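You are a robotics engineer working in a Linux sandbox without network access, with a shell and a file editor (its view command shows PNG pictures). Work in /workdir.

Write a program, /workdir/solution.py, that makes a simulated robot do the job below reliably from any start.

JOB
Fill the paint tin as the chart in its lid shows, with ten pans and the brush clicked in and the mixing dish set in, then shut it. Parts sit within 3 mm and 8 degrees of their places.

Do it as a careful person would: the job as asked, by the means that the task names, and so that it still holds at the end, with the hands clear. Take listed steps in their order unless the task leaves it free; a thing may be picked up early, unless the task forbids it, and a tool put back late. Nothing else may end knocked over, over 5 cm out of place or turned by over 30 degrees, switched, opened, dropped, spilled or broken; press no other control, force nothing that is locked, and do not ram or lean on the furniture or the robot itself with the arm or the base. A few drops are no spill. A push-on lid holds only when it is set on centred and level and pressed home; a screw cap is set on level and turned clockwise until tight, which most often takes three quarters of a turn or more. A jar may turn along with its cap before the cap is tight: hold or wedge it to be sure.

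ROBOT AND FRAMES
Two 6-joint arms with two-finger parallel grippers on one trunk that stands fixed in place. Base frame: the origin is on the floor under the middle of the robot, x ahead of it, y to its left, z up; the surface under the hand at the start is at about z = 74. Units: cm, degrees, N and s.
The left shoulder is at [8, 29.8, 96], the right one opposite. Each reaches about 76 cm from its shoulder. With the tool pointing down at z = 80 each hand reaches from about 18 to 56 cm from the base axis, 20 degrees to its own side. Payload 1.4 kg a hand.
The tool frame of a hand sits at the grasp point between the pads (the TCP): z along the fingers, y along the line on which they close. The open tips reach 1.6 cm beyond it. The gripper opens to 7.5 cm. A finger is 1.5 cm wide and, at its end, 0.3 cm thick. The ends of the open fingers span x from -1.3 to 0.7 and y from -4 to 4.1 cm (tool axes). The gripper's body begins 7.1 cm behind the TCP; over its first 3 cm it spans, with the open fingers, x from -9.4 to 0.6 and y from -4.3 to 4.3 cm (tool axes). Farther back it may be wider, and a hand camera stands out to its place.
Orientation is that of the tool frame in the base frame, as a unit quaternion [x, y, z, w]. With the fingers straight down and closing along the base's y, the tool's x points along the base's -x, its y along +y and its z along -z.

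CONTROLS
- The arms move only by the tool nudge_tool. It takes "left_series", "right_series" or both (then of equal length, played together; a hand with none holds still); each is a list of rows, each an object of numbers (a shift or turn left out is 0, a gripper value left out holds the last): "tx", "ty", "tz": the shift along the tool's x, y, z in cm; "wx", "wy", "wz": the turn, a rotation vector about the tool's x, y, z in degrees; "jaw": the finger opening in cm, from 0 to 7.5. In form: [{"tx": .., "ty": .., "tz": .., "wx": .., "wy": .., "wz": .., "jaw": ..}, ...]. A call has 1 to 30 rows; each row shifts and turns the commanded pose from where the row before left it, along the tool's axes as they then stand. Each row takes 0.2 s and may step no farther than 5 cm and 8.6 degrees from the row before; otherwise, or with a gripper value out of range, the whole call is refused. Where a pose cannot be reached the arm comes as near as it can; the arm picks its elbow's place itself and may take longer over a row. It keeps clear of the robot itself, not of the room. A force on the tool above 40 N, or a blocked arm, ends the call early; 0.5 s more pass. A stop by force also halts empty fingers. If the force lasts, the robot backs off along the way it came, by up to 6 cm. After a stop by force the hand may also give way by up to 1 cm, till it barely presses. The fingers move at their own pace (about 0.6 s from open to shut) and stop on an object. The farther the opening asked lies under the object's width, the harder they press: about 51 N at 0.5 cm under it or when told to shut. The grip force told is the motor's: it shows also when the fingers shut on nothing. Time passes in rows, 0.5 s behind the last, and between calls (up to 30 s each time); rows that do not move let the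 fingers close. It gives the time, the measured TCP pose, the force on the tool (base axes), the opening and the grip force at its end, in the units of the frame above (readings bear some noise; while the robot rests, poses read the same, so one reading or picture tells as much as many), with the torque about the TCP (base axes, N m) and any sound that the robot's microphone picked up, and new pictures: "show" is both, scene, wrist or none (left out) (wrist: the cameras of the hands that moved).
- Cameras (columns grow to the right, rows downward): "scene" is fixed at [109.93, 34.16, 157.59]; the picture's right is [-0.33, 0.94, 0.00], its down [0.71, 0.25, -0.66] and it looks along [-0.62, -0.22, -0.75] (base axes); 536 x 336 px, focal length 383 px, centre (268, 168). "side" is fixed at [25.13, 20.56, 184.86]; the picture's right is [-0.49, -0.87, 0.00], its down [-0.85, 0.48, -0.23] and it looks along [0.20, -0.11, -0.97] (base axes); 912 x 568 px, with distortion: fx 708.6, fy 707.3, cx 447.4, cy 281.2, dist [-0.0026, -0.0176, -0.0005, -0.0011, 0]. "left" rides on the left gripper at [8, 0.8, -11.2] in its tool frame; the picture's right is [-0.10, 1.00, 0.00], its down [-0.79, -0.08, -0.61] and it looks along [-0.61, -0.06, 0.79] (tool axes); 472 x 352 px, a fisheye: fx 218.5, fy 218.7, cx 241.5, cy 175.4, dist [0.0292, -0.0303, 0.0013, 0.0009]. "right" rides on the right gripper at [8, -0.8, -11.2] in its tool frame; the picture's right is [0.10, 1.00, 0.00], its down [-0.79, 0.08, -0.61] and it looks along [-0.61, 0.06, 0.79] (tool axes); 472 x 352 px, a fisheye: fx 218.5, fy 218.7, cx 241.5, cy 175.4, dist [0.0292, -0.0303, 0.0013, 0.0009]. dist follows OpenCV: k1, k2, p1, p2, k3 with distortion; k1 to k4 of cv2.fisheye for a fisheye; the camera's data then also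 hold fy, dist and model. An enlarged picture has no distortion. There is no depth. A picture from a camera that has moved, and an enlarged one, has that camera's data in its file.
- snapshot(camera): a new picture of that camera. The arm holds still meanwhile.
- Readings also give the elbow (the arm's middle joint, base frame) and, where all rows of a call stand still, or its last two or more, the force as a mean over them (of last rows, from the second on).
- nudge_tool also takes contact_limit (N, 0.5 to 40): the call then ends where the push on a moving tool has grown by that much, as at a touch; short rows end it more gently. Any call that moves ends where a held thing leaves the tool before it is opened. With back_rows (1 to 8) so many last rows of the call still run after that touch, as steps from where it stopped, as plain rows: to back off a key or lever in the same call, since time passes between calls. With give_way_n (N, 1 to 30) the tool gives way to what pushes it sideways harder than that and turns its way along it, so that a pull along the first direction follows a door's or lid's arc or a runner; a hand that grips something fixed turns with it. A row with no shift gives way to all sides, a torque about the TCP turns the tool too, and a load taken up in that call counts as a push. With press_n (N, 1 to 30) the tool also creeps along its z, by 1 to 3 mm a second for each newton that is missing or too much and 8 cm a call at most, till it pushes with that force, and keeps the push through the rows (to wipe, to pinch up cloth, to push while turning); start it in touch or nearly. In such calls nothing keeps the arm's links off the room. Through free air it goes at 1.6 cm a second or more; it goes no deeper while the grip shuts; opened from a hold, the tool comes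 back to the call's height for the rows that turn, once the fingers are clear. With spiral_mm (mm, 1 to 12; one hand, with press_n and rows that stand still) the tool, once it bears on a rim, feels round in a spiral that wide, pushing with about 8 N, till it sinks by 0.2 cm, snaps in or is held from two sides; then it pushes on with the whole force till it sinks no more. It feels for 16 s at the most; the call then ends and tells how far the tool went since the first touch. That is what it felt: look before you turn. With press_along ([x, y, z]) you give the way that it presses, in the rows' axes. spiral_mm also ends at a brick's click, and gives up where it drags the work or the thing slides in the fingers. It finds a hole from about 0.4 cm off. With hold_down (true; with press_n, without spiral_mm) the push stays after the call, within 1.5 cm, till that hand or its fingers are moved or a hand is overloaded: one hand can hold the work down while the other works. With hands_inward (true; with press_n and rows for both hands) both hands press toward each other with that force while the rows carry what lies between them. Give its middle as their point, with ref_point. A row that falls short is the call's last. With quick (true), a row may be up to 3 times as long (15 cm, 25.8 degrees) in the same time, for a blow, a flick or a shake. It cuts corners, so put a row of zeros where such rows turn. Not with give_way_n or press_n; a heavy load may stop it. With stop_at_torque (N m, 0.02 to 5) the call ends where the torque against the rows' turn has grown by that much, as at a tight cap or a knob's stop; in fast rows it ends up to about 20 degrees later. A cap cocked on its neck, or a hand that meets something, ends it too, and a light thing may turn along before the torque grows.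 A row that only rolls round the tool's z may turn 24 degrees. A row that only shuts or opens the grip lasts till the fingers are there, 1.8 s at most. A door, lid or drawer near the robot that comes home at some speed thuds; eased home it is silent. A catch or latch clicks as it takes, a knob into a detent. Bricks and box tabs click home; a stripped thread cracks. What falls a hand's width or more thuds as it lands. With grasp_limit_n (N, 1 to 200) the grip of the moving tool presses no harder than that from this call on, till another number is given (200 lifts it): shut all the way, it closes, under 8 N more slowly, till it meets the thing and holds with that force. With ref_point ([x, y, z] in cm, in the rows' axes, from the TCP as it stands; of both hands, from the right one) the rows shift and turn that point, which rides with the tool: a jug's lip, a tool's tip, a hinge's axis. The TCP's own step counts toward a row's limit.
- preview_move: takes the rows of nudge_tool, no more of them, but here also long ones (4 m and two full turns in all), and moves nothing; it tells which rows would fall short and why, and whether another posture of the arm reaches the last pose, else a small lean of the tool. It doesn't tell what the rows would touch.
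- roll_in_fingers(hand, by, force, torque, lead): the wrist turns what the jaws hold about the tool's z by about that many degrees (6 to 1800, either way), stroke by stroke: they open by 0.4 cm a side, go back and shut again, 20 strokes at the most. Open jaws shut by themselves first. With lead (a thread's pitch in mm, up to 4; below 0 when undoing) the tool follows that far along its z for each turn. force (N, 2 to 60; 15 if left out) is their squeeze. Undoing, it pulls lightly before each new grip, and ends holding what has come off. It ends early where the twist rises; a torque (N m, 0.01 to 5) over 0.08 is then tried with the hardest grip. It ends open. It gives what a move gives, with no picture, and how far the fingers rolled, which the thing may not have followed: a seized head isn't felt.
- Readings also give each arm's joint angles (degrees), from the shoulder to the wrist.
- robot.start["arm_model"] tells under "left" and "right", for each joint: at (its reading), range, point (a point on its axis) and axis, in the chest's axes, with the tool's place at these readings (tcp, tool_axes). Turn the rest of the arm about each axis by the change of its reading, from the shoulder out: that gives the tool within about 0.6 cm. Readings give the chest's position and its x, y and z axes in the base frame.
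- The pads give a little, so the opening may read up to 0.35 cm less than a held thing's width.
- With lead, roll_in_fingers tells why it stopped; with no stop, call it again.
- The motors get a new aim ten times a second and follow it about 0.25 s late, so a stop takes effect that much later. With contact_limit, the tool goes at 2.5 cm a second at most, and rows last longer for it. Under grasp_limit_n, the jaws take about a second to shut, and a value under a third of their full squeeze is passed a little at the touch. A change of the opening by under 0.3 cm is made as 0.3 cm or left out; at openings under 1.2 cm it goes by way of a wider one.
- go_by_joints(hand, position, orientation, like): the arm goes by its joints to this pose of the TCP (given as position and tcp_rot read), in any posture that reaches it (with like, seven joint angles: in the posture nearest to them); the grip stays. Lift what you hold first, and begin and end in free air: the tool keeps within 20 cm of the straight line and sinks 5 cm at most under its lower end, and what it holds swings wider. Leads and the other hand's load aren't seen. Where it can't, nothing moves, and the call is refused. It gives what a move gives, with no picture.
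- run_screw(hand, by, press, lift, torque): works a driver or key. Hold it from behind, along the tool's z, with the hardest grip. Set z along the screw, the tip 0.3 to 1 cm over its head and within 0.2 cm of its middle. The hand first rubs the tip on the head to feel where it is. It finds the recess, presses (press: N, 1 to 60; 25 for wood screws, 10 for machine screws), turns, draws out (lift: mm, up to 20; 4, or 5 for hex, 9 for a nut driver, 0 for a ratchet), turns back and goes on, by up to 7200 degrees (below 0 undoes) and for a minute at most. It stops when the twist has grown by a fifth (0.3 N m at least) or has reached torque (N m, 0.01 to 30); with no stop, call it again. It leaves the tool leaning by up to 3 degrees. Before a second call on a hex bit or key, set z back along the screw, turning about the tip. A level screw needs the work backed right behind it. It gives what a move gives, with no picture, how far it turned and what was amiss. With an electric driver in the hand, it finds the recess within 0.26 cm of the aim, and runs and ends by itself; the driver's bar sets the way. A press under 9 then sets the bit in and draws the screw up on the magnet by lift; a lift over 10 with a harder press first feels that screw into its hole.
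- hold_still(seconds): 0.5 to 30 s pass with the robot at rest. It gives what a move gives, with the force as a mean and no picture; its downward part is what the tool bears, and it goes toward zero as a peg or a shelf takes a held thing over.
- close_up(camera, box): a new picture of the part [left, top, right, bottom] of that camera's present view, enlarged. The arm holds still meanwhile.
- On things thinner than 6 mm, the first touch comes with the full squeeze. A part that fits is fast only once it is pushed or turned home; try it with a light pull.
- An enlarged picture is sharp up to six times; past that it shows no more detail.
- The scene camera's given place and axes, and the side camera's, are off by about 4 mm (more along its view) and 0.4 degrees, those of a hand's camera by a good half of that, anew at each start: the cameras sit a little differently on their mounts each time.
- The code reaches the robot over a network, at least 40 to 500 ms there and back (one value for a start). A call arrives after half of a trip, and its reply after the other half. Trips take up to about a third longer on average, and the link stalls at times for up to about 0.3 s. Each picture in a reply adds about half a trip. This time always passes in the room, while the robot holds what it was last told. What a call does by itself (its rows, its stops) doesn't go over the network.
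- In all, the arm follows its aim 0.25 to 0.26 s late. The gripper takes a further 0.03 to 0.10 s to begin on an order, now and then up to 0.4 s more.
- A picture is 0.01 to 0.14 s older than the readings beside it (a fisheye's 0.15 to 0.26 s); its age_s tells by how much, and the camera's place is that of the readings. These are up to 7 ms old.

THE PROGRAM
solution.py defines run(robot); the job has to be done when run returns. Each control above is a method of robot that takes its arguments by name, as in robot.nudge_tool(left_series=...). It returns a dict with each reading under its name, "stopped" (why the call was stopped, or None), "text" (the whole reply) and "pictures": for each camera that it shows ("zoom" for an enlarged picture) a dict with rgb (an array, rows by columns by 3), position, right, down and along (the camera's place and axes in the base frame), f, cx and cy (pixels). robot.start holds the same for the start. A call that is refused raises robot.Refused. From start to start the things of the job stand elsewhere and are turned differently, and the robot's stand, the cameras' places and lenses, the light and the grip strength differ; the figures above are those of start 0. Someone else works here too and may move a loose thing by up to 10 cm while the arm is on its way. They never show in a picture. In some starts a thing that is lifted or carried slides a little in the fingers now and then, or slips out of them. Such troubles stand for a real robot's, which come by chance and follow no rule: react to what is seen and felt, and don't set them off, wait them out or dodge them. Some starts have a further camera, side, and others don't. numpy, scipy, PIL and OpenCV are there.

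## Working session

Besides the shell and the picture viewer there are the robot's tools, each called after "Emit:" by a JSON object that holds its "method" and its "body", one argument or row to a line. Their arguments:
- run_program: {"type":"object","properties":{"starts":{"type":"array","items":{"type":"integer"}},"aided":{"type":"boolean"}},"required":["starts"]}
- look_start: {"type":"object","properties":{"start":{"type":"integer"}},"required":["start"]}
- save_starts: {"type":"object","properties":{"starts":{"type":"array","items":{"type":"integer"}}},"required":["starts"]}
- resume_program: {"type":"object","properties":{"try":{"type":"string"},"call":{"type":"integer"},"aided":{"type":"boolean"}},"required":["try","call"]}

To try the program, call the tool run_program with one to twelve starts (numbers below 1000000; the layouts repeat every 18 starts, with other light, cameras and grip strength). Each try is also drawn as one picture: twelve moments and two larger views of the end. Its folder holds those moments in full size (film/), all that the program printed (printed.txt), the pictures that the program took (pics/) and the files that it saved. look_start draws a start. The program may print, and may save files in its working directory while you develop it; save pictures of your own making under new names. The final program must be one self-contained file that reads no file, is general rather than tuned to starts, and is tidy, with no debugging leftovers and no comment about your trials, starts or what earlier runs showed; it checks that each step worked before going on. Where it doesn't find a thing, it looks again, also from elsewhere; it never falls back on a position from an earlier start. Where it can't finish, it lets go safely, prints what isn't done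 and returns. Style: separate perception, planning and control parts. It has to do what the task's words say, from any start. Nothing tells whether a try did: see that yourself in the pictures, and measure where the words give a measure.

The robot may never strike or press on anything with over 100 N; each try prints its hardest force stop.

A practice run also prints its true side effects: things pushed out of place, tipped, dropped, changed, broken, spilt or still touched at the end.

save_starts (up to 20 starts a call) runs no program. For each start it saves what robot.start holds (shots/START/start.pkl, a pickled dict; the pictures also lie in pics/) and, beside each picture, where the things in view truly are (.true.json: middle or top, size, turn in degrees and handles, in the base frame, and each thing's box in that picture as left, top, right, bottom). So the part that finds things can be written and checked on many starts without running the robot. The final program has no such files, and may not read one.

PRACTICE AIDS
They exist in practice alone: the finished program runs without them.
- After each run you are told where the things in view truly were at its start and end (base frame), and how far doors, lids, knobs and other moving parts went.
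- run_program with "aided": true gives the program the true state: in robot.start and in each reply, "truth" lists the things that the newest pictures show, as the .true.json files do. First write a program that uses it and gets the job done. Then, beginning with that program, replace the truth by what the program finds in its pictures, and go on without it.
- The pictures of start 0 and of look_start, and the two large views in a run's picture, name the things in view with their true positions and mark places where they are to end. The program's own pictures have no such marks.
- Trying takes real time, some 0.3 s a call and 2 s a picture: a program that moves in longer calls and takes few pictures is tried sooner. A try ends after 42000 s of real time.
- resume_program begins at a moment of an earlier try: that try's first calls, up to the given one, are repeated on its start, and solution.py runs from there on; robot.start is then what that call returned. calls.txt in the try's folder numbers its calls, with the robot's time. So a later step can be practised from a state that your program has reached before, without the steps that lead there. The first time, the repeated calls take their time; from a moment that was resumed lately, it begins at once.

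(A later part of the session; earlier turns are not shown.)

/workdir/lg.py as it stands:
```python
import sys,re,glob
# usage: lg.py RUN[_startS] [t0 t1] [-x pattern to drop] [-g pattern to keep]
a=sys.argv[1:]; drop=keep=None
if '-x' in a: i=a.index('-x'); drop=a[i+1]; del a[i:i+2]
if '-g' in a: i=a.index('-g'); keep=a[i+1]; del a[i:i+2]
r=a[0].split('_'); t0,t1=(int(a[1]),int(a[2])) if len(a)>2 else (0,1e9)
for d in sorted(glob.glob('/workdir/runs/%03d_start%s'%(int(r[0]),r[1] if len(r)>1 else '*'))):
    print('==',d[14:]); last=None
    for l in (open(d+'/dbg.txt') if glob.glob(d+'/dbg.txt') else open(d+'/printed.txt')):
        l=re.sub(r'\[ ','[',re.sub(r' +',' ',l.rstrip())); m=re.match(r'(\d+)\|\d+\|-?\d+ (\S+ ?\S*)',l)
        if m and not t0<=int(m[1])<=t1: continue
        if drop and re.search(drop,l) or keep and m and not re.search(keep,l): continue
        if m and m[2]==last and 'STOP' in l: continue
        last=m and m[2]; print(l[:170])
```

Emit:
{"method": "run_program", "body": {
  "starts": [40,42,38,43,48,50,51,52,53,55,62,57],
  "aided": true
}}

```text
start 40: the program ran to its end; ended at 1427 s after 871 calls; force stops 0; side effects: none; picture: runs/054_start40/film.png
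truly, at the start (base frame, cm): paint tin middle [51.7, 12.9, 75.4], turned -170.0 degrees; mixing dish middle [62.6, 27.9, 75.3], turned -6.0 degrees; yellow paint pan middle [52.7, 43.0, 75.3], turned -101.0 degrees; orange paint pan middle [56.0, -31.4, 75.3], turned -120.0 degrees; red paint pan middle [66.7, 17.4, 75.3], turned 180.0 degrees; pink paint pan middle [43.0, -8.6, 75.3], turned -30.0 degrees; purple paint pan middle [42.7, 41.7, 75.3], turned 143.0 degrees; blue paint pan middle [39.7, -14.1, 75.3], turned -53.0 degrees; teal paint pan middle [66.0, -13.3, 75.3], turned 157.0 degrees; green paint pan middle [46.9, 44.3, 75.3], turned 10.0 degrees; brown paint pan middle [57.3, -8.0, 75.3], turned -87.0 degrees; black paint pan middle [59.7, 50.1, 75.3], turned -30.0 degrees; pocket brush middle [63.1, 42.1, 75.8], turned -90.0 degrees; white paint pan middle [47.1, -22.8, 75.3], turned -92.0 degrees
truly, at the end (base frame, cm): paint tin middle [52.6, 12.4, 75.4], turned -170.0 degrees; mixing dish middle [46.8, 11.5, 75.7], turned 10.0 degrees; yellow paint pan middle [59.7, 10.9, 75.7], turned -170.0 degrees; orange paint pan middle [57.6, 10.5, 75.7], turned 9.0 degrees; red paint pan middle [55.4, 10.1, 75.7], turned -170.0 degrees; pink paint pan middle [53.2, 9.8, 75.7], turned 9.0 degrees; purple paint pan middle [51.1, 9.4, 75.7], turned -171.0 degrees; blue paint pan middle [58.8, 16.2, 75.7], turned 10.0 degrees; teal paint pan middle [56.7, 15.8, 75.7], turned -170.0 degrees; green paint pan middle [54.5, 15.5, 75.7], turned 10.0 degrees; brown paint pan middle [52.3, 15.1, 75.7], turned 9.0 degrees; black paint pan middle [50.2, 14.7, 75.7], turned 10.0 degrees; pocket brush middle [55.0, 12.8, 75.8], turned -170.0 degrees; white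 paint pan middle [47.1, -22.8, 75.3], turned -92.0 degrees; grey paint pan middle [55.0, 30.2, 75.3], turned -80.0 degrees
truly, parts that move: paint tin lid turns from 0 (shut) to 180 (open) degrees: 180 at the start, -0 to 180 on the way, -0 at the end
The tin is filled and shut.

start 42: the program ran to its end; ended at 1063 s after 640 calls; force stops 0; side effects: none; picture: runs/054_start42/film.png
truly, at the start (base frame, cm): paint tin middle [41.7, 12.4, 75.4], turned 14.0 degrees; mixing dish middle [48.9, 41.6, 75.3], turned 166.0 degrees; yellow paint pan middle [54.5, 19.4, 75.3], turned 2.0 degrees; orange paint pan middle [65.3, -13.6, 75.3], turned 83.0 degrees; red paint pan middle [41.2, 37.5, 75.3], turned -143.0 degrees; pink paint pan middle [40.3, -11.6, 75.0], turned 88.0 degrees; purple paint pan middle [58.5, 45.0, 75.3], turned 22.0 degrees; blue paint pan middle [45.1, -16.8, 75.3], turned 72.0 degrees; teal paint pan middle [61.0, -4.9, 75.3], turned -119.0 degrees; green paint pan middle [58.8, 21.8, 75.3], turned 62.0 degrees; brown paint pan middle [61.0, -30.0, 75.3], turned -21.0 degrees; black paint pan middle [58.0, 32.9, 75.3], turned -164.0 degrees; pocket brush middle [64.2, 40.2, 75.8], turned -90.0 degrees; paint tin lid middle [38.9, 23.9, 75.4], turned to 180.0 degrees (shut 0.0, open 180.0); grey work mat middle [56.0, 5.0, 74.4], turned -90.0 degrees; white paint pan middle [48.6, -24.8, 75.3], turned -91.0 degrees
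truly, at the end (base frame, cm): paint tin middle [41.6, 12.1, 75.4], turned 12.0 degrees; mixing dish middle [47.2, 13.3, 75.7], turned 12.0 degrees; yellow paint pan middle [34.4, 13.3, 75.7], turned 13.0 degrees; orange paint pan middle [36.5, 13.8, 75.7], turned 12.0 degrees; red paint pan middle [38.7, 14.3, 75.7], turned -168.0 degrees; pink paint pan middle [40.8, 14.7, 75.7], turned -167.0 degrees; purple paint pan middle [43.0, 15.2, 75.7], turned 13.0 degrees; blue paint pan middle [35.5, 8.0, 75.7], turned 13.0 degrees; teal paint pan middle [37.7, 8.5, 75.7], turned -167.0 degrees; green paint pan middle [39.8, 9.0, 75.7], turned -168.0 degrees; brown paint pan middle [42.0, 9.4, 75.7], turned 12.0 degrees; black paint pan middle [44.1, 9.9, 75.7], turned -167.0 degrees; pocket brush middle [39.2, 11.6, 75.8], turned 12.0 degrees; white paint pan middle [48.6, -24.8, 75.3], turned -91.0 degrees; grey paint pan middle [56.1, 28.3, 75.3], turned -80.0 degrees; paint tin lid middle [41.6, 12.1, 76.8], turned to -0.0 degrees (shut 0.0, open 180.0)
truly, parts that move: paint tin lid turns from 0 (shut) to 180 (open) degrees: 180 at the start, -0 to 180 on the way, -0 at the end
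The tin is filled and shut.

start 38: the program ran to its end; ended at 1048 s after 753 calls; force stops 0; side effects: none; picture: runs/054_start38/film.png
truly, at the start (base frame, cm): paint tin middle [44.2, 6.5, 75.4], turned 2.0 degrees; mixing dish middle [56.0, 47.8, 75.3], turned -77.0 degrees; yellow paint pan middle [54.5, 38.7, 75.3], turned 72.0 degrees; orange paint pan middle [60.4, -17.0, 75.3], turned -104.0 degrees; red paint pan middle [62.7, 24.0, 75.3], turned 17.0 degrees; pink paint pan middle [35.4, -10.7, 74.5], turned 15.0 degrees; purple paint pan middle [39.6, 38.0, 74.9], turned -145.0 degrees; blue paint pan middle [46.2, -30.2, 75.3], turned 160.0 degrees; teal paint pan middle [57.3, -9.6, 75.3], turned -15.0 degrees; green paint pan middle [68.7, 11.0, 75.3], turned -16.0 degrees; brown paint pan middle [53.5, -34.0, 75.3], turned 166.0 degrees; black paint pan middle [47.3, 42.9, 75.3], turned -113.0 degrees; pocket brush middle [64.2, 40.2, 75.8], turned -90.0 degrees; white paint pan middle [48.6, -24.8, 75.3], turned -91.0 degrees
truly, at the end (base frame, cm): paint tin middle [44.2, 6.5, 75.4], turned 2.0 degrees; mixing dish middle [49.9, 6.7, 75.7], turned -178.0 degrees; yellow paint pan middle [37.3, 9.0, 75.7], turned 2.0 degrees; orange paint pan middle [39.5, 9.1, 75.7], turned -178.0 degrees; red paint pan middle [41.7, 9.1, 75.7], turned 2.0 degrees; pink paint pan middle [43.9, 9.2, 75.7], turned -178.0 degrees; purple paint pan middle [46.1, 9.3, 75.7], turned -178.0 degrees; blue paint pan middle [37.5, 3.6, 75.7], turned -178.0 degrees; teal paint pan middle [39.6, 3.7, 75.7], turned 2.0 degrees; green paint pan middle [41.8, 3.7, 75.7], turned 2.0 degrees; brown paint pan middle [44.0, 3.8, 75.7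], turned -178.0 degrees; black paint pan middle [46.2, 3.9, 75.7], turned -179.0 degrees; pocket brush middle [41.6, 6.5, 75.9], turned 2.0 degrees; white paint pan middle [48.6, -24.8, 75.3], turned -91.0 degrees; grey paint pan middle [56.1, 28.3, 75.3], turned -79.0 degrees
truly, parts that move: paint tin lid turns from 0 (shut) to 180 (open) degrees: 180 at the start, -0 to 180 on the way, -0 at the end
The tin is filled and shut.

start 43: the program ran to its end; ended at 1108 s after 839 calls; force stops 0; side effects: none; picture: runs/054_start43/film.png
truly, at the start (base frame, cm): paint tin middle [44.6, 6.8, 75.4], turned 87.0 degrees; mixing dish middle [47.6, 36.9, 75.3], turned 76.0 degrees; yellow paint pan middle [55.2, 45.5, 75.3], turned 109.0 degrees; orange paint pan middle [56.2, 6.8, 75.3], turned 87.0 degrees; red paint pan middle [68.0, 29.8, 75.3], turned 138.0 degrees; pink paint pan middle [47.1, -16.5, 75.3], turned 165.0 degrees; purple paint pan middle [61.2, 13.1, 75.3], turned -87.0 degrees; blue paint pan middle [43.6, -9.8, 75.3], turned -171.0 degrees; teal paint pan middle [55.1, -10.5, 75.3], turned -89.0 degrees; green paint pan middle [55.0, 22.4, 75.3], turned -167.0 degrees; brown paint pan middle [58.3, -6.4, 75.3], turned 35.0 degrees; black paint pan middle [40.2, 39.1, 74.9], turned 6.0 degrees; pocket brush middle [64.2, 40.2, 75.8], turned -90.0 degrees; paint tin lid middle [32.8, 7.4, 75.4], turned to 180.0 degrees (shut 0.0, open 180.0); white paint pan middle [48.6, -24.8, 75.3], turned -91.0 degrees; grey paint pan middle [56.1, 28.3, 75.3], turned -80.0 degrees
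truly, at the end (base frame, cm): paint tin middle [46.2, 8.3, 75.4], turned 64.0 degrees; mixing dish middle [48.7, 13.5, 75.7], turned 65.0 degrees; yellow paint pan middle [40.9, 3.3, 75.7], turned 65.0 degrees; orange paint pan middle [41.8, 5.3, 75.7], turned 64.0 degrees; red paint pan middle [42.8, 7.3, 75.7], turned -115.0 degrees; pink paint pan middle [43.7, 9.3, 75.7], turned -116.0 degrees; purple paint pan middle [44.7, 11.3, 75.7], turned -115.0 degrees; blue paint pan middle [45.7, 1.0, 75.7], turned -116.0 degrees; teal paint pan middle [46.7, 3.0, 75.7], turned -116.0 degrees; green paint pan middle [47.6, 5.0, 75.7], turned 65.0 degrees; brown paint pan middle [48.6, 6.9, 75.7], turned 64.0 degrees; black paint pan middle [49.5, 8.9, 75.7], turned -115.0 degrees; pocket brush middle [45.2, 6.0, 75.8], turned 64.0 degrees; white paint pan middle [48.6, -24.8, 75.3], turned -91.0 degrees; grey paint pan middle [56.1, 28.3, 75.3], turned -80.0 degrees
truly, parts that move: paint tin lid turns from 0 (shut) to 180 (open) degrees: 180 at the start, -0 to 180 on the way, -0 at the end
The tin is filled and shut.

start 48: the program ran to its end; ended at 1151 s after 767 calls; force stops 0; side effects: none; picture: runs/054_start48/film.png
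truly, at the start (base frame, cm): paint tin middle [44.2, 9.9, 75.4], turned 94.0 degrees; mixing dish middle [54.0, 27.9, 75.3], turned -92.0 degrees; yellow paint pan middle [38.4, 37.8, 74.9], turned 147.0 degrees; orange paint pan middle [58.0, -8.5, 75.3], turned 102.0 degrees; red paint pan middle [55.5, 45.5, 75.3], turned -122.0 degrees; pink paint pan middle [52.0, -7.9, 75.3], turned 104.0 degrees; purple paint pan middle [49.3, 50.1, 75.3], turned -152.0 degrees; blue paint pan middle [42.2, -4.8, 75.3], turned 29.0 degrees; teal paint pan middle [62.4, -24.3, 75.3], turned 129.0 degrees; green paint pan middle [44.2, 30.5, 75.3], turned 67.0 degrees; brown paint pan middle [66.9, -7.1, 75.3], turned 31.0 degrees; black paint pan middle [46.9, 25.7, 75.3], turned 26.0 degrees; pocket brush middle [62.9, 44.7, 75.8], turned -89.0 degrees; white paint pan middle [48.0, -20.4, 75.3], turned -91.0 degrees; grey paint pan middle [55.0, 32.7, 75.3], turned -79.0 degrees; paint tin lid middle [32.4, 9.1, 75.4], turned to 180.0 degrees (shut 0.0, open 180.0)
truly, at the end (base frame, cm): paint tin middle [48.0, 10.7, 75.4], turned 67.0 degrees; mixing dish middle [50.3, 16.1, 75.7], turned -113.0 degrees; yellow paint pan middle [42.8, 5.5, 75.7], turned 67.0 degrees; orange paint pan middle [43.7, 7.5, 75.7], turned -113.0 degrees; red paint pan middle [44.6, 9.6, 75.7], turned 67.0 degrees; pink paint pan middle [45.4, 11.6, 75.7], turned 67.0 degrees; purple paint pan middle [46.3, 13.6, 75.7], turned 67.0 degrees; blue paint pan middle [47.8, 3.4, 75.7], turned 67.0 degrees; teal paint pan middle [48.7, 5.4, 75.7], turned -113.0 degrees; green paint pan middle [49.5, 7.4, 75.7], turned -113.0 degrees; brown paint pan middle [50.4, 9.5, 75.7], turned -113.0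 degrees; black paint pan middle [51.3, 11.5, 75.7], turned -113.0 degrees; pocket brush middle [47.0, 8.4, 75.8], turned 67.0 degrees; grey paint pan middle [55.0, 32.7, 75.3], turned -79.0 degrees; white paint pan middle [48.0, -20.4, 75.3], turned -91.0 degrees; brush rest middle [62.9, 45.6, 75.4], turned -88.0 degrees
truly, parts that move: paint tin lid turns from 0 (shut) to 180 (open) degrees: 180 at the start, -0 to 180 on the way, -0 at the end
The tin is filled and shut.

start 50: the program ran to its end; ended at 1501 s after 918 calls; force stops 0; side effects: none; picture: runs/054_start50/film.png
truly, at the start (base frame, cm): paint tin middle [50.7, 9.1, 75.4], turned 112.0 degrees; mixing dish middle [64.3, 20.3, 75.3], turned 19.0 degrees; yellow paint pan middle [60.8, 28.7, 75.3], turned 160.0 degrees; orange paint pan middle [62.5, -3.5, 75.3], turned -97.0 degrees; red paint pan middle [54.6, 47.9, 75.3], turned -67.0 degrees; pink paint pan middle [41.7, -9.7, 75.3], turned 58.0 degrees; purple paint pan middle [41.7, 24.1, 75.3], turned -29.0 degrees; blue paint pan middle [51.0, -17.8, 75.3], turned 166.0 degrees; teal paint pan middle [61.4, -10.1, 75.3], turned -37.0 degrees; green paint pan middle [48.0, 37.7, 75.3], turned 165.0 degrees; brown paint pan middle [64.9, -22.6, 75.3], turned 56.0 degrees; black paint pan middle [42.8, 33.8, 75.3], turned -160.0 degrees; pocket brush middle [63.8, 40.4, 75.8], turned -91.0 degrees; white paint pan middle [47.2, -24.3, 75.3], turned -92.0 degrees; grey paint pan middle [55.6, 28.6, 75.3], turned -80.0 degrees; paint tin lid middle [39.8, 4.7, 75.4], turned to 180.0 degrees (shut 0.0, open 180.0)
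truly, at the end (base frame, cm): paint tin middle [48.2, 9.1, 75.4], turned 135.0 degrees; mixing dish middle [44.1, 13.2, 75.7], turned -45.0 degrees; yellow paint pan middle [51.1, 2.4, 75.7], turned 135.0 degrees; orange paint pan middle [49.5, 3.9, 75.7], turned -45.0 degrees; red paint pan middle [48.0, 5.5, 75.7], turned 135.0 degrees; pink paint pan middle [46.4, 7.0, 75.7], turned -45.0 degrees; purple paint pan middle [44.9, 8.6, 75.7], turned -45.0 degrees; blue paint pan middle [54.9, 6.2, 75.7], turned 135.0 degrees; teal paint pan middle [53.4, 7.7, 75.7], turned -45.0 degrees; green paint pan middle [51.8, 9.3, 75.7], turned 135.0 degrees; brown paint pan middle [50.3, 10.9, 75.7], turned 135.0 degrees; pocket brush middle [50.0, 7.3, 75.8], turned 134.0 degrees; white paint pan middle [47.2, -24.3, 75.3], turned -92.0 degrees; grey paint pan middle [55.6, 28.6, 75.3], turned -80.0 degrees
truly, parts that move: paint tin lid turns from 0 (shut) to 180 (open) degrees: 180 at the start, -0 to 180 on the way, -0 at the end
The tin is filled and shut.

start 51: the program ran to its end; ended at 1323 s after 788 calls; force stops 0; side effects: none; picture: runs/054_start51/film.png
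truly, at the start (base frame, cm): paint tin middle [48.5, 7.0, 75.4], turned -90.0 degrees; mixing dish middle [47.9, 28.5, 75.3], turned -20.0 degrees; yellow paint pan middle [58.3, 32.2, 75.3], turned -65.0 degrees; orange paint pan middle [60.2, -28.6, 75.3], turned 61.0 degrees; red paint pan middle [50.8, 40.7, 75.3], turned -82.0 degrees; pink paint pan middle [37.7, 1.1, 74.5], turned 38.0 degrees; purple paint pan middle [42.5, 42.1, 75.3], turned 52.0 degrees; blue paint pan middle [47.2, -29.5, 75.3], turned 112.0 degrees; teal paint pan middle [68.3, -10.6, 75.3], turned -88.0 degrees; green paint pan middle [41.4, 32.6, 75.3], turned -110.0 degrees; brown paint pan middle [61.6, -3.9, 75.3], turned 115.0 degrees; black paint pan middle [55.5, 41.1, 75.3], turned 46.0 degrees; pocket brush middle [64.2, 40.2, 75.8], turned -90.0 degrees; white paint pan middle [48.6, -24.8, 75.3], turned -91.0 degrees; grey paint pan middle [56.1, 28.3, 75.3], turned -80.0 degrees; grey work mat middle [56.0, 5.0, 74.4], turned -90.0 degrees
truly, at the end (base frame, cm): paint tin middle [45.2, 10.2, 75.4], turned -115.0 degrees; mixing dish middle [42.8, 5.0, 75.7], turned 65.0 degrees; yellow paint pan middle [50.6, 15.2, 75.7], turned 65.0 degrees; orange paint pan middle [49.6, 13.2, 75.7], turned 64.0 degrees; red paint pan middle [48.7, 11.2, 75.7], turned 65.0 degrees; pink paint pan middle [47.8, 9.2, 75.7], turned 65.0 degrees; purple paint pan middle [46.8, 7.2, 75.7], turned -115.0 degrees; blue paint pan middle [45.7, 17.5, 75.7], turned -115.0 degrees; teal paint pan middle [44.7, 15.5, 75.7], turned -115.0 degrees; green paint pan middle [43.8, 13.5, 75.7], turned 65.0 degrees; brown paint pan middle [42.9, 11.5, 75.7], turned 65.0 degrees; black paint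 pan middle [41.9, 9.5, 75.7], turned -115.0 degrees; pocket brush middle [46.3, 12.5, 75.8], turned -116.0 degrees; white paint pan middle [48.6, -24.8, 75.3], turned -91.0 degrees; grey paint pan middle [56.1, 28.3, 75.3], turned -80.0 degrees
truly, parts that move: paint tin lid turns from 0 (shut) to 180 (open) degrees: 180 at the start, -0 to 180 on the way, -0 at the end
The tin is filled and shut.

start 52: the program ran to its end; ended at 1320 s after 898 calls; force stops 0; side effects: none; picture: runs/054_start52/film.png
truly, at the start (base frame, cm): paint tin middle [48.5, 2.0, 75.4], turned -90.0 degrees; mixing dish middle [47.5, 24.7, 75.3], turned 3.0 degrees; yellow paint pan middle [55.9, 38.4, 75.3], turned -38.0 degrees; orange paint pan middle [58.1, -10.0, 75.3], turned -56.0 degrees; red paint pan middle [41.8, 30.3, 75.3], turned -98.0 degrees; pink paint pan middle [48.0, -13.8, 75.3], turned -119.0 degrees; purple paint pan middle [40.7, 20.6, 75.2], turned 134.0 degrees; blue paint pan middle [41.3, -20.3, 75.3], turned 170.0 degrees; teal paint pan middle [55.2, -20.8, 75.3], turned 66.0 degrees; green paint pan middle [49.5, 34.1, 75.3], turned 73.0 degrees; brown paint pan middle [56.1, -35.3, 75.3], turned 16.0 degrees; black paint pan middle [41.2, 25.1, 75.3], turned 70.0 degrees; pocket brush middle [64.2, 35.2, 75.8], turned -90.0 degrees; grey paint pan middle [56.1, 23.3, 75.3], turned -80.0 degrees; white paint pan middle [48.6, -29.8, 75.3], turned -91.0 degrees; brush rest middle [64.2, 36.0, 75.4], turned -90.0 degrees
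truly, at the end (base frame, cm): paint tin middle [38.1, 0.6, 75.3], turned -63.0 degrees; mixing dish middle [40.7, -4.5, 75.7], turned -63.0 degrees; yellow paint pan middle [37.3, 7.9, 75.5], turned -62.0 degrees; orange paint pan middle [38.3, 5.9, 75.5], turned 118.0 degrees; pink paint pan middle [40.4, 2.0, 75.7], turned 117.0 degrees; purple paint pan middle [41.4, 0.1, 75.7], turned 118.0 degrees; blue paint pan middle [32.5, 5.4, 75.2], turned -63.0 degrees; teal paint pan middle [33.6, 3.4, 75.2], turned 117.0 degrees; brown paint pan middle [35.6, -0.5, 75.4], turned 118.0 degrees; black paint pan middle [36.6, -2.4, 75.4], turned 117.0 degrees; pocket brush middle [36.9, 2.8, 75.6], turned -63.0 degrees; white paint pan middle [48.6, -29.8, 75.3], turned -91.0 degrees; grey paint pan middle [56.1, 23.3, 75.3], turned -80.0 degrees
truly, parts that move: paint tin lid turns from 0 (shut) to 180 (open) degrees: 180 at the start, -0 to 180 on the way, -0 at the end
The tin is filled and shut.

start 53: the program ran to its end; ended at 1228 s after 892 calls; force stops 0; side effects: none; picture: runs/054_start53/film.png
truly, at the start (base frame, cm): paint tin middle [48.5, 12.0, 75.4], turned -90.0 degrees; mixing dish middle [64.7, 25.2, 75.3], turned -72.0 degrees; yellow paint pan middle [52.9, 40.5, 75.3], turned -74.0 degrees; orange paint pan middle [53.7, -17.4, 75.3], turned -137.0 degrees; red paint pan middle [40.0, 41.4, 75.0], turned 123.0 degrees; pink paint pan middle [41.4, -2.0, 75.3], turned -162.0 degrees; purple paint pan middle [52.3, 47.3, 75.3], turned 102.0 degrees; blue paint pan middle [46.5, -6.8, 75.3], turned 139.0 degrees; teal paint pan middle [61.0, -7.0, 75.3], turned -91.0 degrees; green paint pan middle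 [48.6, 40.3, 75.3], turned -6.0 degrees; brown paint pan middle [65.9, -2.0, 75.3], turned 123.0 degrees; black paint pan middle [48.6, 33.7, 75.3], turned 9.0 degrees; pocket brush middle [64.2, 45.2, 75.8], turned -90.0 degrees; grey paint pan middle [56.1, 33.3, 75.3], turned -80.0 degrees; white paint pan middle [48.6, -19.8, 75.3], turned -91.0 degrees; brush rest middle [64.2, 46.0, 75.4], turned -90.0 degrees
truly, at the end (base frame, cm): paint tin middle [46.5, 16.2, 75.4], turned -124.0 degrees; mixing dish middle [43.3, 11.4, 75.7], turned -124.0 degrees; yellow paint pan middle [52.6, 20.3, 75.7], turned -124.0 degrees; orange paint pan middle [51.3, 18.5, 75.7], turned -124.0 degrees; red paint pan middle [50.1, 16.7, 75.7], turned 56.0 degrees; pink paint pan middle [48.9, 14.8, 75.7], turned 57.0 degrees; purple paint pan middle [47.7, 13.0, 75.7], turned -124.0 degrees; blue paint pan middle [48.1, 23.3, 75.7], turned 56.0 degrees; teal paint pan middle [46.8, 21.5, 75.7], turned -124.0 degrees; green paint pan middle [45.6, 19.7, 75.7], turned -124.0 degrees; brown paint pan middle [44.4, 17.8, 75.7], turned 56.0 degrees; black paint pan middle [43.2, 16.0, 75.7], turned -123.0 degrees; pocket brush middle [47.9, 18.3, 75.8], turned -124.0 degrees; grey paint pan middle [56.1, 33.3, 75.3], turned -80.0 degrees; paint tin lid middle [46.5, 16.2, 76.8], turned to -0.0 degrees (shut 0.0, open 180.0); white paint pan middle [48.6, -19.8, 75.3], turned -91.0 degrees
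truly, parts that move: paint tin lid turns from 0 (shut) to 180 (open) degrees: 180 at the start, -0 to 180 on the way, -0 at the end
The tin is filled and shut.

start 55: the program ran to its end; ended at 1503 s after 1302 calls; force stops 0; side effects: none; picture: runs/054_start55/film.png
truly, at the start (base frame, cm): paint tin middle [31.2, 26.7, 75.4], turned 45.0 degrees; mixing dish middle [15.8, 64.7, 75.3], turned 59.0 degrees; yellow paint pan middle [32.7, 53.4, 75.3], turned 112.0 degrees; orange paint pan middle [52.2, 25.1, 75.3], turned 36.0 degrees; red paint pan middle [11.3, 45.8, 75.3], turned -145.0 degrees; pink paint pan middle [51.5, 6.3, 75.3], turned 147.0 degrees; purple paint pan middle [14.6, 55.9, 75.3], turned 131.0 degrees; blue paint pan middle [44.2, 12.3, 75.3], turned 122.0 degrees; teal paint pan middle [66.6, 26.4, 75.3], turned 21.0 degrees; green paint pan middle [12.2, 51.9, 75.3], turned -122.0 degrees; brown paint pan middle [54.6, 38.2, 75.3], turned -179.0 degrees; black paint pan middle [19.6, 55.9, 75.3], turned 144.0 degrees; pocket brush middle [25.2, 64.5, 75.8], turned -46.0 degrees; brush rest middle [24.6, 65.1, 75.4], turned -46.0 degrees; grey paint pan middle [27.7, 50.3, 75.3], turned -35.0 degrees; paint tin lid middle [22.9, 35.0, 75.4], turned to 180.0 degrees (shut 0.0, open 180.0)
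truly, at the end (base frame, cm): paint tin middle [32.8, 26.0, 75.4], turned 20.0 degrees; mixing dish middle [38.2, 28.1, 75.7], turned -160.0 degrees; yellow paint pan middle [25.4, 26.2, 75.7], turned -160.0 degrees; orange paint pan middle [27.5, 27.0, 75.7], turned 20.0 degrees; red paint pan middle [29.6, 27.7, 75.7], turned 20.0 degrees; pink paint pan middle [31.6, 28.5, 75.7], turned -160.0 degrees; purple paint pan middle [33.7, 29.3, 75.7], turned 20.0 degrees; blue paint pan middle [27.3, 21.2, 75.7], turned -160.0 degrees; teal paint pan middle [29.4, 21.9, 75.7], turned 20.0 degrees; green paint pan middle [31.4, 22.7, 75.7], turned -160.0 degrees; brown paint pan middle [33.5, 23.4, 75.7], turned -160.0 degrees; black paint pan middle [35.6, 24.2, 75.7], turned 20.0 degrees; pocket brush middle [30.4, 25.2, 75.8], turned 20.0 degrees; grey paint pan middle [27.8, 50.3, 75.3], turned -35.0 degrees; paint tin lid middle [32.8, 26.0, 76.8], turned to -0.0 degrees (shut 0.0, open 180.0); brush rest middle [25.5, 66.0, 75.4], turned -45.0 degrees
truly, parts that move: paint tin lid turns from 0 (shut) to 180 (open) degrees: 180 at the start, -0 to 180 on the way, -0 at the end
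The tin is filled and shut.

start 62: the program ran to its end; ended at 2046 s after 1089 calls; force stops 1, the hardest at 40 N; side effects: none; picture: runs/054_start62/film.png
truly, at the start (base frame, cm): paint tin middle [47.2, 9.3, 75.6], turned 94.0 degrees; mixing dish middle [71.5, 24.3, 75.3], turned 48.0 degrees; yellow paint pan middle [54.5, 23.8, 75.3], turned 27.0 degrees; orange paint pan middle [71.5, -10.5, 75.3], turned 134.0 degrees; red paint pan middle [56.8, 37.0, 75.3], turned 145.0 degrees; pink paint pan middle [48.1, -15.5, 75.3], turned 79.0 degrees; purple paint pan middle [51.6, 39.5, 75.3], turned 9.0 degrees; blue paint pan middle [49.4, -25.8, 75.3], turned 110.0 degrees; teal paint pan middle [58.1, -23.7, 75.3], turned -142.0 degrees; green paint pan middle [44.8, 35.9, 74.9], turned 164.0 degrees; brown paint pan middle [65.1, -26.2, 75.3], turned -118.0 degrees; black paint pan middle [64.1, 33.3, 75.3], turned -163.0 degrees; pocket brush middle [69.2, 35.2, 75.8], turned -90.0 degrees; paint tin lid middle [35.5, 8.5, 74.7], turned to 178.7 degrees (shut 0.0, open 180.0); white paint pan middle [53.6, -29.8, 75.3], turned -91.0 degrees; grey paint pan middle [61.1, 23.3, 75.3], turned -80.0 degrees
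truly, at the end (base frame, cm): paint tin middle [51.6, 8.0, 75.4], turned 65.0 degrees; mixing dish middle [54.0, 13.2, 75.7], turned -115.0 degrees; yellow paint pan middle [46.3, 2.9, 75.7], turned -115.0 degrees; orange paint pan middle [47.2, 4.9, 75.7], turned 65.0 degrees; red paint pan middle [48.2, 6.9, 75.7], turned 65.0 degrees; pink paint pan middle [49.1, 8.9, 75.7], turned -114.0 degrees; purple paint pan middle [50.0, 10.9, 75.7], turned -115.0 degrees; blue paint pan middle [51.2, 0.7, 75.7], turned -116.0 degrees; teal paint pan middle [52.1, 2.6, 75.7], turned -114.0 degrees; brown paint pan middle [54.0, 6.6, 75.7], turned -115.0 degrees; black paint pan middle [54.9, 8.6, 75.7], turned 67.0 degrees; pocket brush middle [50.6, 5.7, 75.8], turned 65.0 degrees; white paint pan middle [53.6, -29.8, 75.3], turned -91.0 degrees
truly, parts that move: paint tin lid turns from 0 (shut) to 180 (open) degrees: 178.7 at the start, -0 to 180 on the way, -0 at the end
The tin is filled and shut.

start 57: the program ran to its end; ended at 1514 s after 827 calls; force stops 0; side effects: none; picture: runs/054_start57/film.png
truly, at the start (base frame, cm): paint tin middle [41.1, 19.2, 75.4], turned -133.0 degrees; mixing dish middle [57.8, 46.3, 75.3], turned -148.0 degrees; yellow paint pan middle [48.9, 52.1, 75.3], turned -2.0 degrees; orange paint pan middle [53.2, -21.2, 75.3], turned -132.0 degrees; red paint pan middle [62.5, 21.8, 75.3], turned -78.0 degrees; pink paint pan middle [40.7, -8.1, 75.2], turned 141.0 degrees; purple paint pan middle [62.0, 27.3, 75.3], turned -163.0 degrees; blue paint pan middle [46.0, -4.0, 75.3], turned 126.0 degrees; teal paint pan middle [61.8, -19.7, 75.3], turned -134.0 degrees; green paint pan middle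 [50.8, 42.5, 75.3], turned 55.0 degrees; brown paint pan middle [62.0, -9.6, 75.3], turned 105.0 degrees; black paint pan middle [45.0, 45.8, 75.3], turned 76.0 degrees; pocket brush middle [64.2, 50.2, 75.8], turned -90.0 degrees; paint tin lid middle [49.8, 11.2, 75.4], turned to 180.0 degrees (shut 0.0, open 180.0); white paint pan middle [48.6, -14.8, 75.3], turned -91.0 degrees; grey work mat middle [56.0, 15.0, 74.4], turned -90.0 degrees
truly, at the end (base frame, cm): paint tin middle [41.3, 19.1, 75.4], turned -133.0 degrees; mixing dish middle [37.3, 14.8, 75.7], turned 47.0 degrees; yellow paint pan middle [47.9, 22.2, 75.7], turned 47.0 degrees; orange paint pan middle [46.4, 20.6, 75.7], turned 47.0 degrees; red paint pan middle [44.9, 19.0, 75.7], turned -133.0 degrees; purple paint pan middle [41.9, 15.8, 75.7], turned -133.0 degrees; blue paint pan middle [44.0, 25.9, 75.7], turned -133.0 degrees; teal paint pan middle [42.5, 24.3, 75.7], turned -133.0 degrees; green paint pan middle [41.0, 22.7, 75.7], turned 47.0 degrees; brown paint pan middle [39.5, 21.1, 75.7], turned -134.0 degrees; black paint pan middle [38.0, 19.5, 75.7], turned 46.0 degrees; pocket brush middle [43.0, 20.9, 75.9], turned -133.0 degrees; paint tin lid middle [41.3, 19.1, 76.8], turned to -0.0 degrees (shut 0.0, open 180.0); grey paint pan middle [56.1, 38.3, 75.3], turned -80.0 degrees
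truly, parts that move: paint tin lid turns from 0 (shut) to 180 (open) degrees: 180 at the start, -0 to 180 on the way, -0 at the end
The tin is filled and shut.
```

```bash
cd /workdir; python3 sm.py 054; grep -l FORCED runs/054_*/dbg.txt
```

```text
054_start38 | yel@127 ..sp ora@252 ..spBp red@320 .s pin@388 .s pur@447 .s blu@526 .sp tea@603 .sp gre@694 .D.s bro@745 ..s bla@791 .s dis@836 .s dis@880 .s bru@968 .ss open@976 lid=93.20 standing@1008R down@1026 down@1044p | The tin is filled and shut.
054_start40 | pur@130 .s pin@186 .s red@241 .s ora@347 .D.s yel@401 .s bla@492 .s bro@622 .D.ss gre@717 .D.s tea@923 .D.sp blu@980 .s dis@1256 ..D.ssD.ss bru@1332 .s open@1345 lid=84.20 standing@1377 down@1397 down@1421p | The tin is filled and shut.
054_start42 | yel@147 .sp ora@270 .D.s red@330 .s pin@389 .s pur@458 .s blu@513 .s tea@580 .s gre@673 .s bro@745 .s bla@812 .s dis@892 .ss bru@964 .s open@977 lid=98.40 standing@1014R down@1035 down@1058p | The tin is filled and shut.
054_start43 | [52 MISSING (black) ([1.   0.04 0.  ] 71.74)] yel@113 ..s ora@166 .s red@252 .D.s pin@310 .s pur@530 .D.sssssssD.s blu@582 .s tea@622 .s gre@699 .sss bro@794 .s bla@893 .s dis@929 .s bru@991 .s open@999 [drag@1003] lid=88.70 standing@1064 down@1082 down@1103p | The tin is filled and shut.
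054_start48 | yel@106 .s ora@216 .D.s red@328 .ss pin@435 .s pur@493 .s blu@532 .s tea@635 .sp gre@696 .s bro@831 .D..sp bla@883 .s dis@940 .s bru@1029 .ss open@1037 [drag@1040] lid=89.40 standing@1107 down@1125 down@1146p | The tin is filled and shut.
054_start50 | pur@114 .s pin@183 .s red@297 ...s ora@412 .D.s yel@483 .s bla@535 .s bro@706 ..D.sss gre@780 ..s tea@903 .D.s blu@1017 .D.s dis@1119 .D.s dis@1181 .s bru@1366 .sssssss open@1380 [drag@1385] lid=83.60 standing@1454 down@1474 down@1495p | The tin is filled and shut.
054_start51 | [70 MISSING (pink) ([1.  0.1 0. ] 71.02)] pur@149 .s pin@202 .s red@264 .s ora@468 .D..s yel@528 .s bla@593 .s bro@727 ..D.s gre@784 .s tea@940 .D.s blu@1011 .s dis@1066 .s dis@1125 .s bru@1183 .s open@1196 [drag@1200] lid=89.00 standing@1276 down@1296 down@1317p | The tin is filled and shut.
054_start52 | pur@112 .s pin@265 .D..s red@322 .s ora@444 .D.s yel@502 .s bla@540 .s bro@600 .s gre@658 .s tea@820 .D.s blu@863 .s [890 FORCE] dis@953 .F.s dis@1003 .s bru@1189 ..sss open@1197 [drag@1201] [drag@1226] lid=88.80 standing@1278 down@1295 down@1315p | The tin is filled and shut.
054_start53 | pur@105 .sss?! pur@172 .s pin@211 .s red@280 .ss ora@388 .D.s yel@426 .s bla@472 .s bro@620 ...D.s gre@678 .s tea@780 .D.s blu@823 .s dis@877 .s dis@952 .ss bru@1005 .s open@1013 [drag@1016] open@1076 lid=89.20 open@1117 [drag@1120 None] open@1146 lid=89.90 standing@1187 down@1205 down@1223p | The tin is filled and shut.
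054_start55 | [230 MISSING (black) ([ 0.9  -0.43 -0.  ] 51.55)] yel@321 .sp ora@394 .sp red@504 .D.sp pin@554 .s pur@608 .s blu@689 .sp tea@939 ....sp gre@978 .s bro@1024 .s bla@1121 .s dis@1170 .s dis@1266 ..s bru@1380 ..s [1385 CHECK (yellow)] [1390 CHECK (yellow)] [1393 CHECK (yellow)] open@1406 [drag@1409] lid=98.60 standing@1465R down@1482 down@1499p | The tin is filled and shut.
054_start57 | [87 MISSING (brush) ([ 1.   -0.06 -0.  ] 65.36)] pur@146 .s pin@221 ..s red@331 .D.s ora@507 .D.s yel@581 .s bla@701 .sp bro@880 .D.sp gre@931 .s tea@1088 .D.s blu@1158 .s dis@1224 .s dis@1305 .s bru@1391 .s open@1411 lid=97.60 standing@1465 down@1487 down@1508p | The tin is filled and shut.
054_start62 | [80 MISSING (dish brush) ([1. 0. 0.] 75.24)] ora@271 .D.sp yel@332 .s red@397 .s pin@620 .D.ssp pur@690 .s tea@822 .sBp blu@906 .s gre@1048 .D.sp [1050 FORCE] bro@1217 .FD.ssB bla@1359 .ssp dis@1550 .D.s dis@1626 ..s bru@1806 .sss open@1824 [drag@1829] [drag@1868] open@1905 [drag@1909] lid=89.40 standing@1993 down@2015 down@2039p | The tin is filled and shut.
runs/054_start38/dbg.txt
runs/054_start50/dbg.txt
runs/054_start51/dbg.txt
runs/054_start52/dbg.txt
runs/054_start53/dbg.txt
runs/054_start55/dbg.txt
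runs/054_start57/dbg.txt
runs/054_start62/dbg.txt
```

```bash
cd /workdir; tail -60 runs/054_start52/dbg.txt | cut -c1-220
```

```text
1193|800|244 seated brown (1.00 [-0.05 -0.05  0.08 -0.19 -0.18  0.47])
1193|801|245 seated brush (0.89 [ 0.02 -0.03  0.08 -0.37 -0.   -0.11])
1193|802|246 seated dish (0.57 [-0.07 -0.01  0.07 -0.45 -0.58 -0.41])
1193|803|247 seated green (1.00 [-0.05 -0.05  0.07 -0.41  0.22  0.09])
1193|804|248 seated orange (1.00 [-0.03 -0.06  0.07 -0.03  0.2   0.35])
1193|805|249 seated pink (1.00 [-0.04 -0.06  0.08 -0.07  0.06 -0.46])
1193|806|250 seated purple (1.00 [-0.05 -0.06  0.08 -0.02  0.04  0.13])
1193|807|251 seated red (1.00 [-0.04 -0.07  0.07 -0.14  0.31  0.59])
1193|808|252 seated teal (1.00 [-0.06 -0.04  0.07 -0.56  1.06 -0.12])
1193|809|253 seated yellow (1.00 [-0.03 -0.07  0.07 -0.23  0.89  0.22])
1193|809|253 CHECK ()
1193|809|253 FILLED () ()
1197|812|254 see shut None
1197|813|255 see tin (1.00 335 [-0.15  0.07 -0.02  0.04 -0.01  0.13] [0.19])
1197|813|255 LID open False
1201|816|256 see tin (1.00 285 [-0.11 -0.01 -0.03 -0.08 -0.13 -0.1 ] [0.18])
1201|818|258 spot [39.66  5.03 75.2 ] 4.00 ((brush 0.96) (teal 0.86) (green 0.76) (brown 0.75) (pink 0.73) (red 0.64) (black 0.64) (purple 0.57))
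1201|818|258 drag (0 [-4.56 -5.75  2.18] [-1.37 -8.48  0.13 -0.19  0.45 28.  ])
1206|821|259 see tin (1.00 322 [ 0.6  -0.48 -0.07 -0.37 -0.32 -0.68] [0.3])
1209|823|260 see tin (1.00 328 [-0.02  0.11  0.05 -0.09 -0.34  0.35] [0.35])
1209|823|260 pinch [ 0.11 -0.01  1.28]
1211|825|261 see tin (1.00 275 [-0.06 -0.04 -0.02 -0.04  0.04 -0.04] [0.32])
1211|825|261 pinch [ 0.1   0.08 -0.1 ]
1213|826|261 pinched 0.26
1223|833|262 see tin (1.00 351 [-0.06  0.05 -0.08 -1.75  1.32  0.04] [0.36])
1226|836|263 see tin (1.00 342 [-0.41  0.38 -0.23  0.63 -0.01  0.32] [0.23])
1226|838|265 spot [40.65 19.59 75.2 ] 10.55 ((yellow 0.89) (blank 0.85))
1226|838|265 drag (0 [-4.56 -5.75  2.18] [ 2.18 -5.98  0.08  0.    0.    0.  ])
1231|841|266 see tin (1.00 338 [ 0.48 -0.39  0.08 -0.58 -0.11 -0.58] [0.39])
1233|843|267 see tin (1.00 307 [-0.03  0.08 -0.04 -0.21 -0.25  0.28] [0.38])
1233|843|267 pinch [-0.03  0.01  1.39]
1236|845|268 see tin (1.00 275 [ 0.01 -0.01  0.    0.    0.    0.04] [0.37])
1236|845|268 pinch [-0.16 -0.13 -0.13]
1237|846|268 pinched 0.26
1246|853|269 see tin (1.00 352 [-0.01  0.07  0.1   2.31 -1.84  0.06] [0.48])
1246|853|269 swing 4.42 0 [-8.75 11.26  2.43] 0 90.00
1251|856|270 see tin (1.00 285 [-0.92 -0.28 -0.39  0.08 -0.    0.16] [0.19])
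1254|858|271 see tin (1.00 277 [-0.06  0.04  0.05 -0.02 -0.13 -0.  ] [0.17])
1254|858|271 pinch [-0.1  -0.03  1.49]
1257|860|272 see tin (1.00 244 [-0.01  0.    0.18 -2.76  1.38 -0.05] [0.3])
1257|860|272 pinch [-0.1  -0.46 -0.04]
1259|862|273 see tin (0.99 267 [ 0.    0.   -0.1   1.69 -1.04  0.11] [0.32])
1259|862|273 pinch [0.18 0.16 0.01]
1261|863|273 pinched 0.22
1261|864|274 see tin (0.99 260 [ 0.08 -0.04 -0.04  0.5  -0.11 -0.23] [0.28])
1266|865|274 firm [-0.01 -0.31 -0.37  0.35  0.17  0.86] 0.21 [ 0.6 -1.   3.3] (88.70 ((38.10 0.60 75.30) -63.00 4))
1272|868|274 left lid (88.80 ((38.10 0.60 75.30) -63.00 4))
1278|871|275 see tin None
1278|871|275 LID standing False
1290|875|275 pushed [0.6 0.4 2.1] (177.40 ((38.10 0.60 75.30) -63.00 4))
1295|879|276 see shut (0.98 126 [ 0.72  0.42 -0.13 -2.33  0.02 -0.21])
1295|879|276 LID down False
1299|882|277 see shut (0.89 84 [ 0.25 -0.29  0.08 -0.35  0.29  0.04])
1302|884|278 see shut (0.91 83 [-0.06  0.14 -0.01 -0.13 -0.04  0.09])
1302|884|278 poke 0.28
1307|887|278 press 6 [-2.7  3.   6.3] False
1309|888|278 heard: click 
1309|888|278 press 11 [-0.9  0.8  6.9] True
1315|893|279 see shut (1.00 128 [-0.21  0.44 -0.32  2.43 -0.58  0.05])
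1315|893|279 LID down True
```

```bash
cd /workdir; python3 lg.py 54_52 865 900 | cut -c1-230; echo ------; python3 lg.py 54_62 1040 1075 | cut -c1-230; echo -----; python3 lg.py 54_55 1378 1406 | cut -c1-230
```

```text
== 054_start52
874|575|165 hover dish ((dish 0.99) (blank 1.00)) [-0.2 0.06 -0.1 -0.09 1.33 0.09]
874|575|165 plan 1.36 25 0.00 3.00 True
877|577|166 take (0.92 7.49 [-0.45 0.3 -0.78 -0.58 -0.62 0.48])
884|581|167 take (0.80 1.03 [0.12 0.1 0.08 -0.21 -0.18 -0.08])
886|582|167 gripped 2.89 58.30
890|584|167 STOP nudge_tool stopped in row 5 (left hand): the held thing left the tool; the comman () [12. 43. 0. 84. 59. 115. 105.] (-0.10 -0.50 -0.90)
890|584|167 RISE 0.43
897|589|168 see tin None
897|591|170 spot [47.66 26.57 75.2 ] 19.37 ((dish 0.96))
897|592|171 PART dish 1 dish [48.01 24.67 75.5 ]
------
== 054_start62
1043|544|157 press 6 [2.4 -0.5 7. ] False
1045|545|157 heard: snap
1045|545|157 press 11 [-6.5 3.2 5.8] True
1048|547|157 DONE green True True
1048|547|157 PART brown 0 brown [64.79 -25.45 75.02]
1050|548|157 STOP nudge_tool stopped in row 1 (left hand): the force on the tool passed its limit a () [29. 72. 0. 28. 71. 92. 4.] (8.40 -4.70 -1.50)
1063|554|158 hover brown ((brown 0.82)) [4.82 -1.24 0.4 0.21 0.77 2.63]
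1063|554|158 plan 9.57 43 0 1.90 False
1067|557|159 hover brown ((brown 0.83)) [0.11 0.1 -0.09 -1.04 -0.69 -0.1 ]
1067|557|159 plan 9.32 38 0 1.90 False
1071|559|160 take (0.72 4.04 [-0.07 0.05 -0.56 0.63 0.84 -0.47])
-----
== 054_start55
1380|1191|600 see tin (1.00 335 [0.14 0.12 -0.05 0.38 1.26 0.4 ] [0.49])
1380|1192|601 seated brush (0.96 [0.27 0.11 0.09 3.05 0. 0.18])
1380|1192|601 DONE brush True True
1385|1195|602 see tin (0.99 327 [0.19 0.39 -0.4 0.44 0.51 0.01] [0.25])
1385|1196|603 seated black (1.00 [0.01 0.03 0.08 0.38 0.21 0.07])
1385|1197|604 seated blue (1.00 [0.04 0.02 0.07 0.48 -3.97 0.39])
1385|1198|605 seated brown (1.00 [0. 0.03 0.08 0.23 0.6 -0.24])
1385|1199|606 seated brush (0.88 [-0. -0.03 0.08 0.81 -0. 0.67])
1385|1200|607 seated dish (0.62 [0.05 0.04 0.08 -0.02 1.25 0.03])
1385|1201|608 seated green (1.00 [-0.01 0.03 0.08 -0.38 0.57 -0.2 ])
1385|1202|609 seated orange (1.00 [-0. 0.03 0.08 1.01 0.14 0.03])
1385|1203|610 seated pink (1.00 [-0. 0.03 0.08 0.5 0.02 0.17])
1385|1204|611 seated purple (1.00 [-0.01 0.03 0.08 0.55 -0.07 0.28])
1385|1205|612 seated red (1.00 [-0.02 0.03 0.07 0.2 1.01 -0.36])
1385|1206|613 seated teal (1.00 [-0. 0.04 0.08 0.47 -0.56 0.11])
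1385|1207|614 seated yellow None
1385|1207|614 CHECK (yellow)
1390|1210|615 see tin (1.00 317 [-0.48 0.41 -0.26 0.15 0.34 0.06] [0.2])
1390|1211|616 seated yellow None
1390|1211|616 CHECK (yellow)
1393|1214|617 see tin (1.00 332 [0.62 -1.07 0.51 -0.65 -0.48 -0.24] [0.24])
1393|1215|618 seated yellow None
1393|1215|618 CHECK (yellow)
1393|1215|618 SEARCH yellow 0
1396|1218|619 see tin (1.00 329 [-0.2 0.69 -0.31 0.35 0.05 0.21] [0.3])
1396|1220|621 spot [16.05 40.57 75.2 ] 4.45 ((blank 0.80))
1396|1221|622 spot [14.85 48.07 75.2 ] 3.87 ()
1400|1224|623 see tin (1.00 379 [0. -0.3 0.12 -0.28 -0.07 -0.36] [0.41])
1400|1226|625 spot [16.16 26.07 75.2 ] 2.42 ((orange 0.97) (yellow 0.91))
1400|1227|626 spot [19.46 20.07 75.2 ] 2.41 ((yellow 0.86))
1400|1228|627 spot [36.26 18.57 75.2 ] 2.04 ((teal 0.82) (green 0.76) (brown 0.76))
1400|1230|629 spot [42.26 28.77 75.2 ] 3.87 ((black 0.69))
1400|1231|630 spot [25.46 23.67 75.2 ] 2.82 ((orange 0.97) (pink 0.94) (yellow 0.89) (red 0.89) (teal 0.80) (blue 0.71))
1400|1231|630 FILLED () ()
1406|1234|631 see shut None
1406|1235|632 see tin (1.00 334 [0.05 0.31 -0.04 0.48 0.16 0.24] [0.28])
1406|1235|632 LID open False
```

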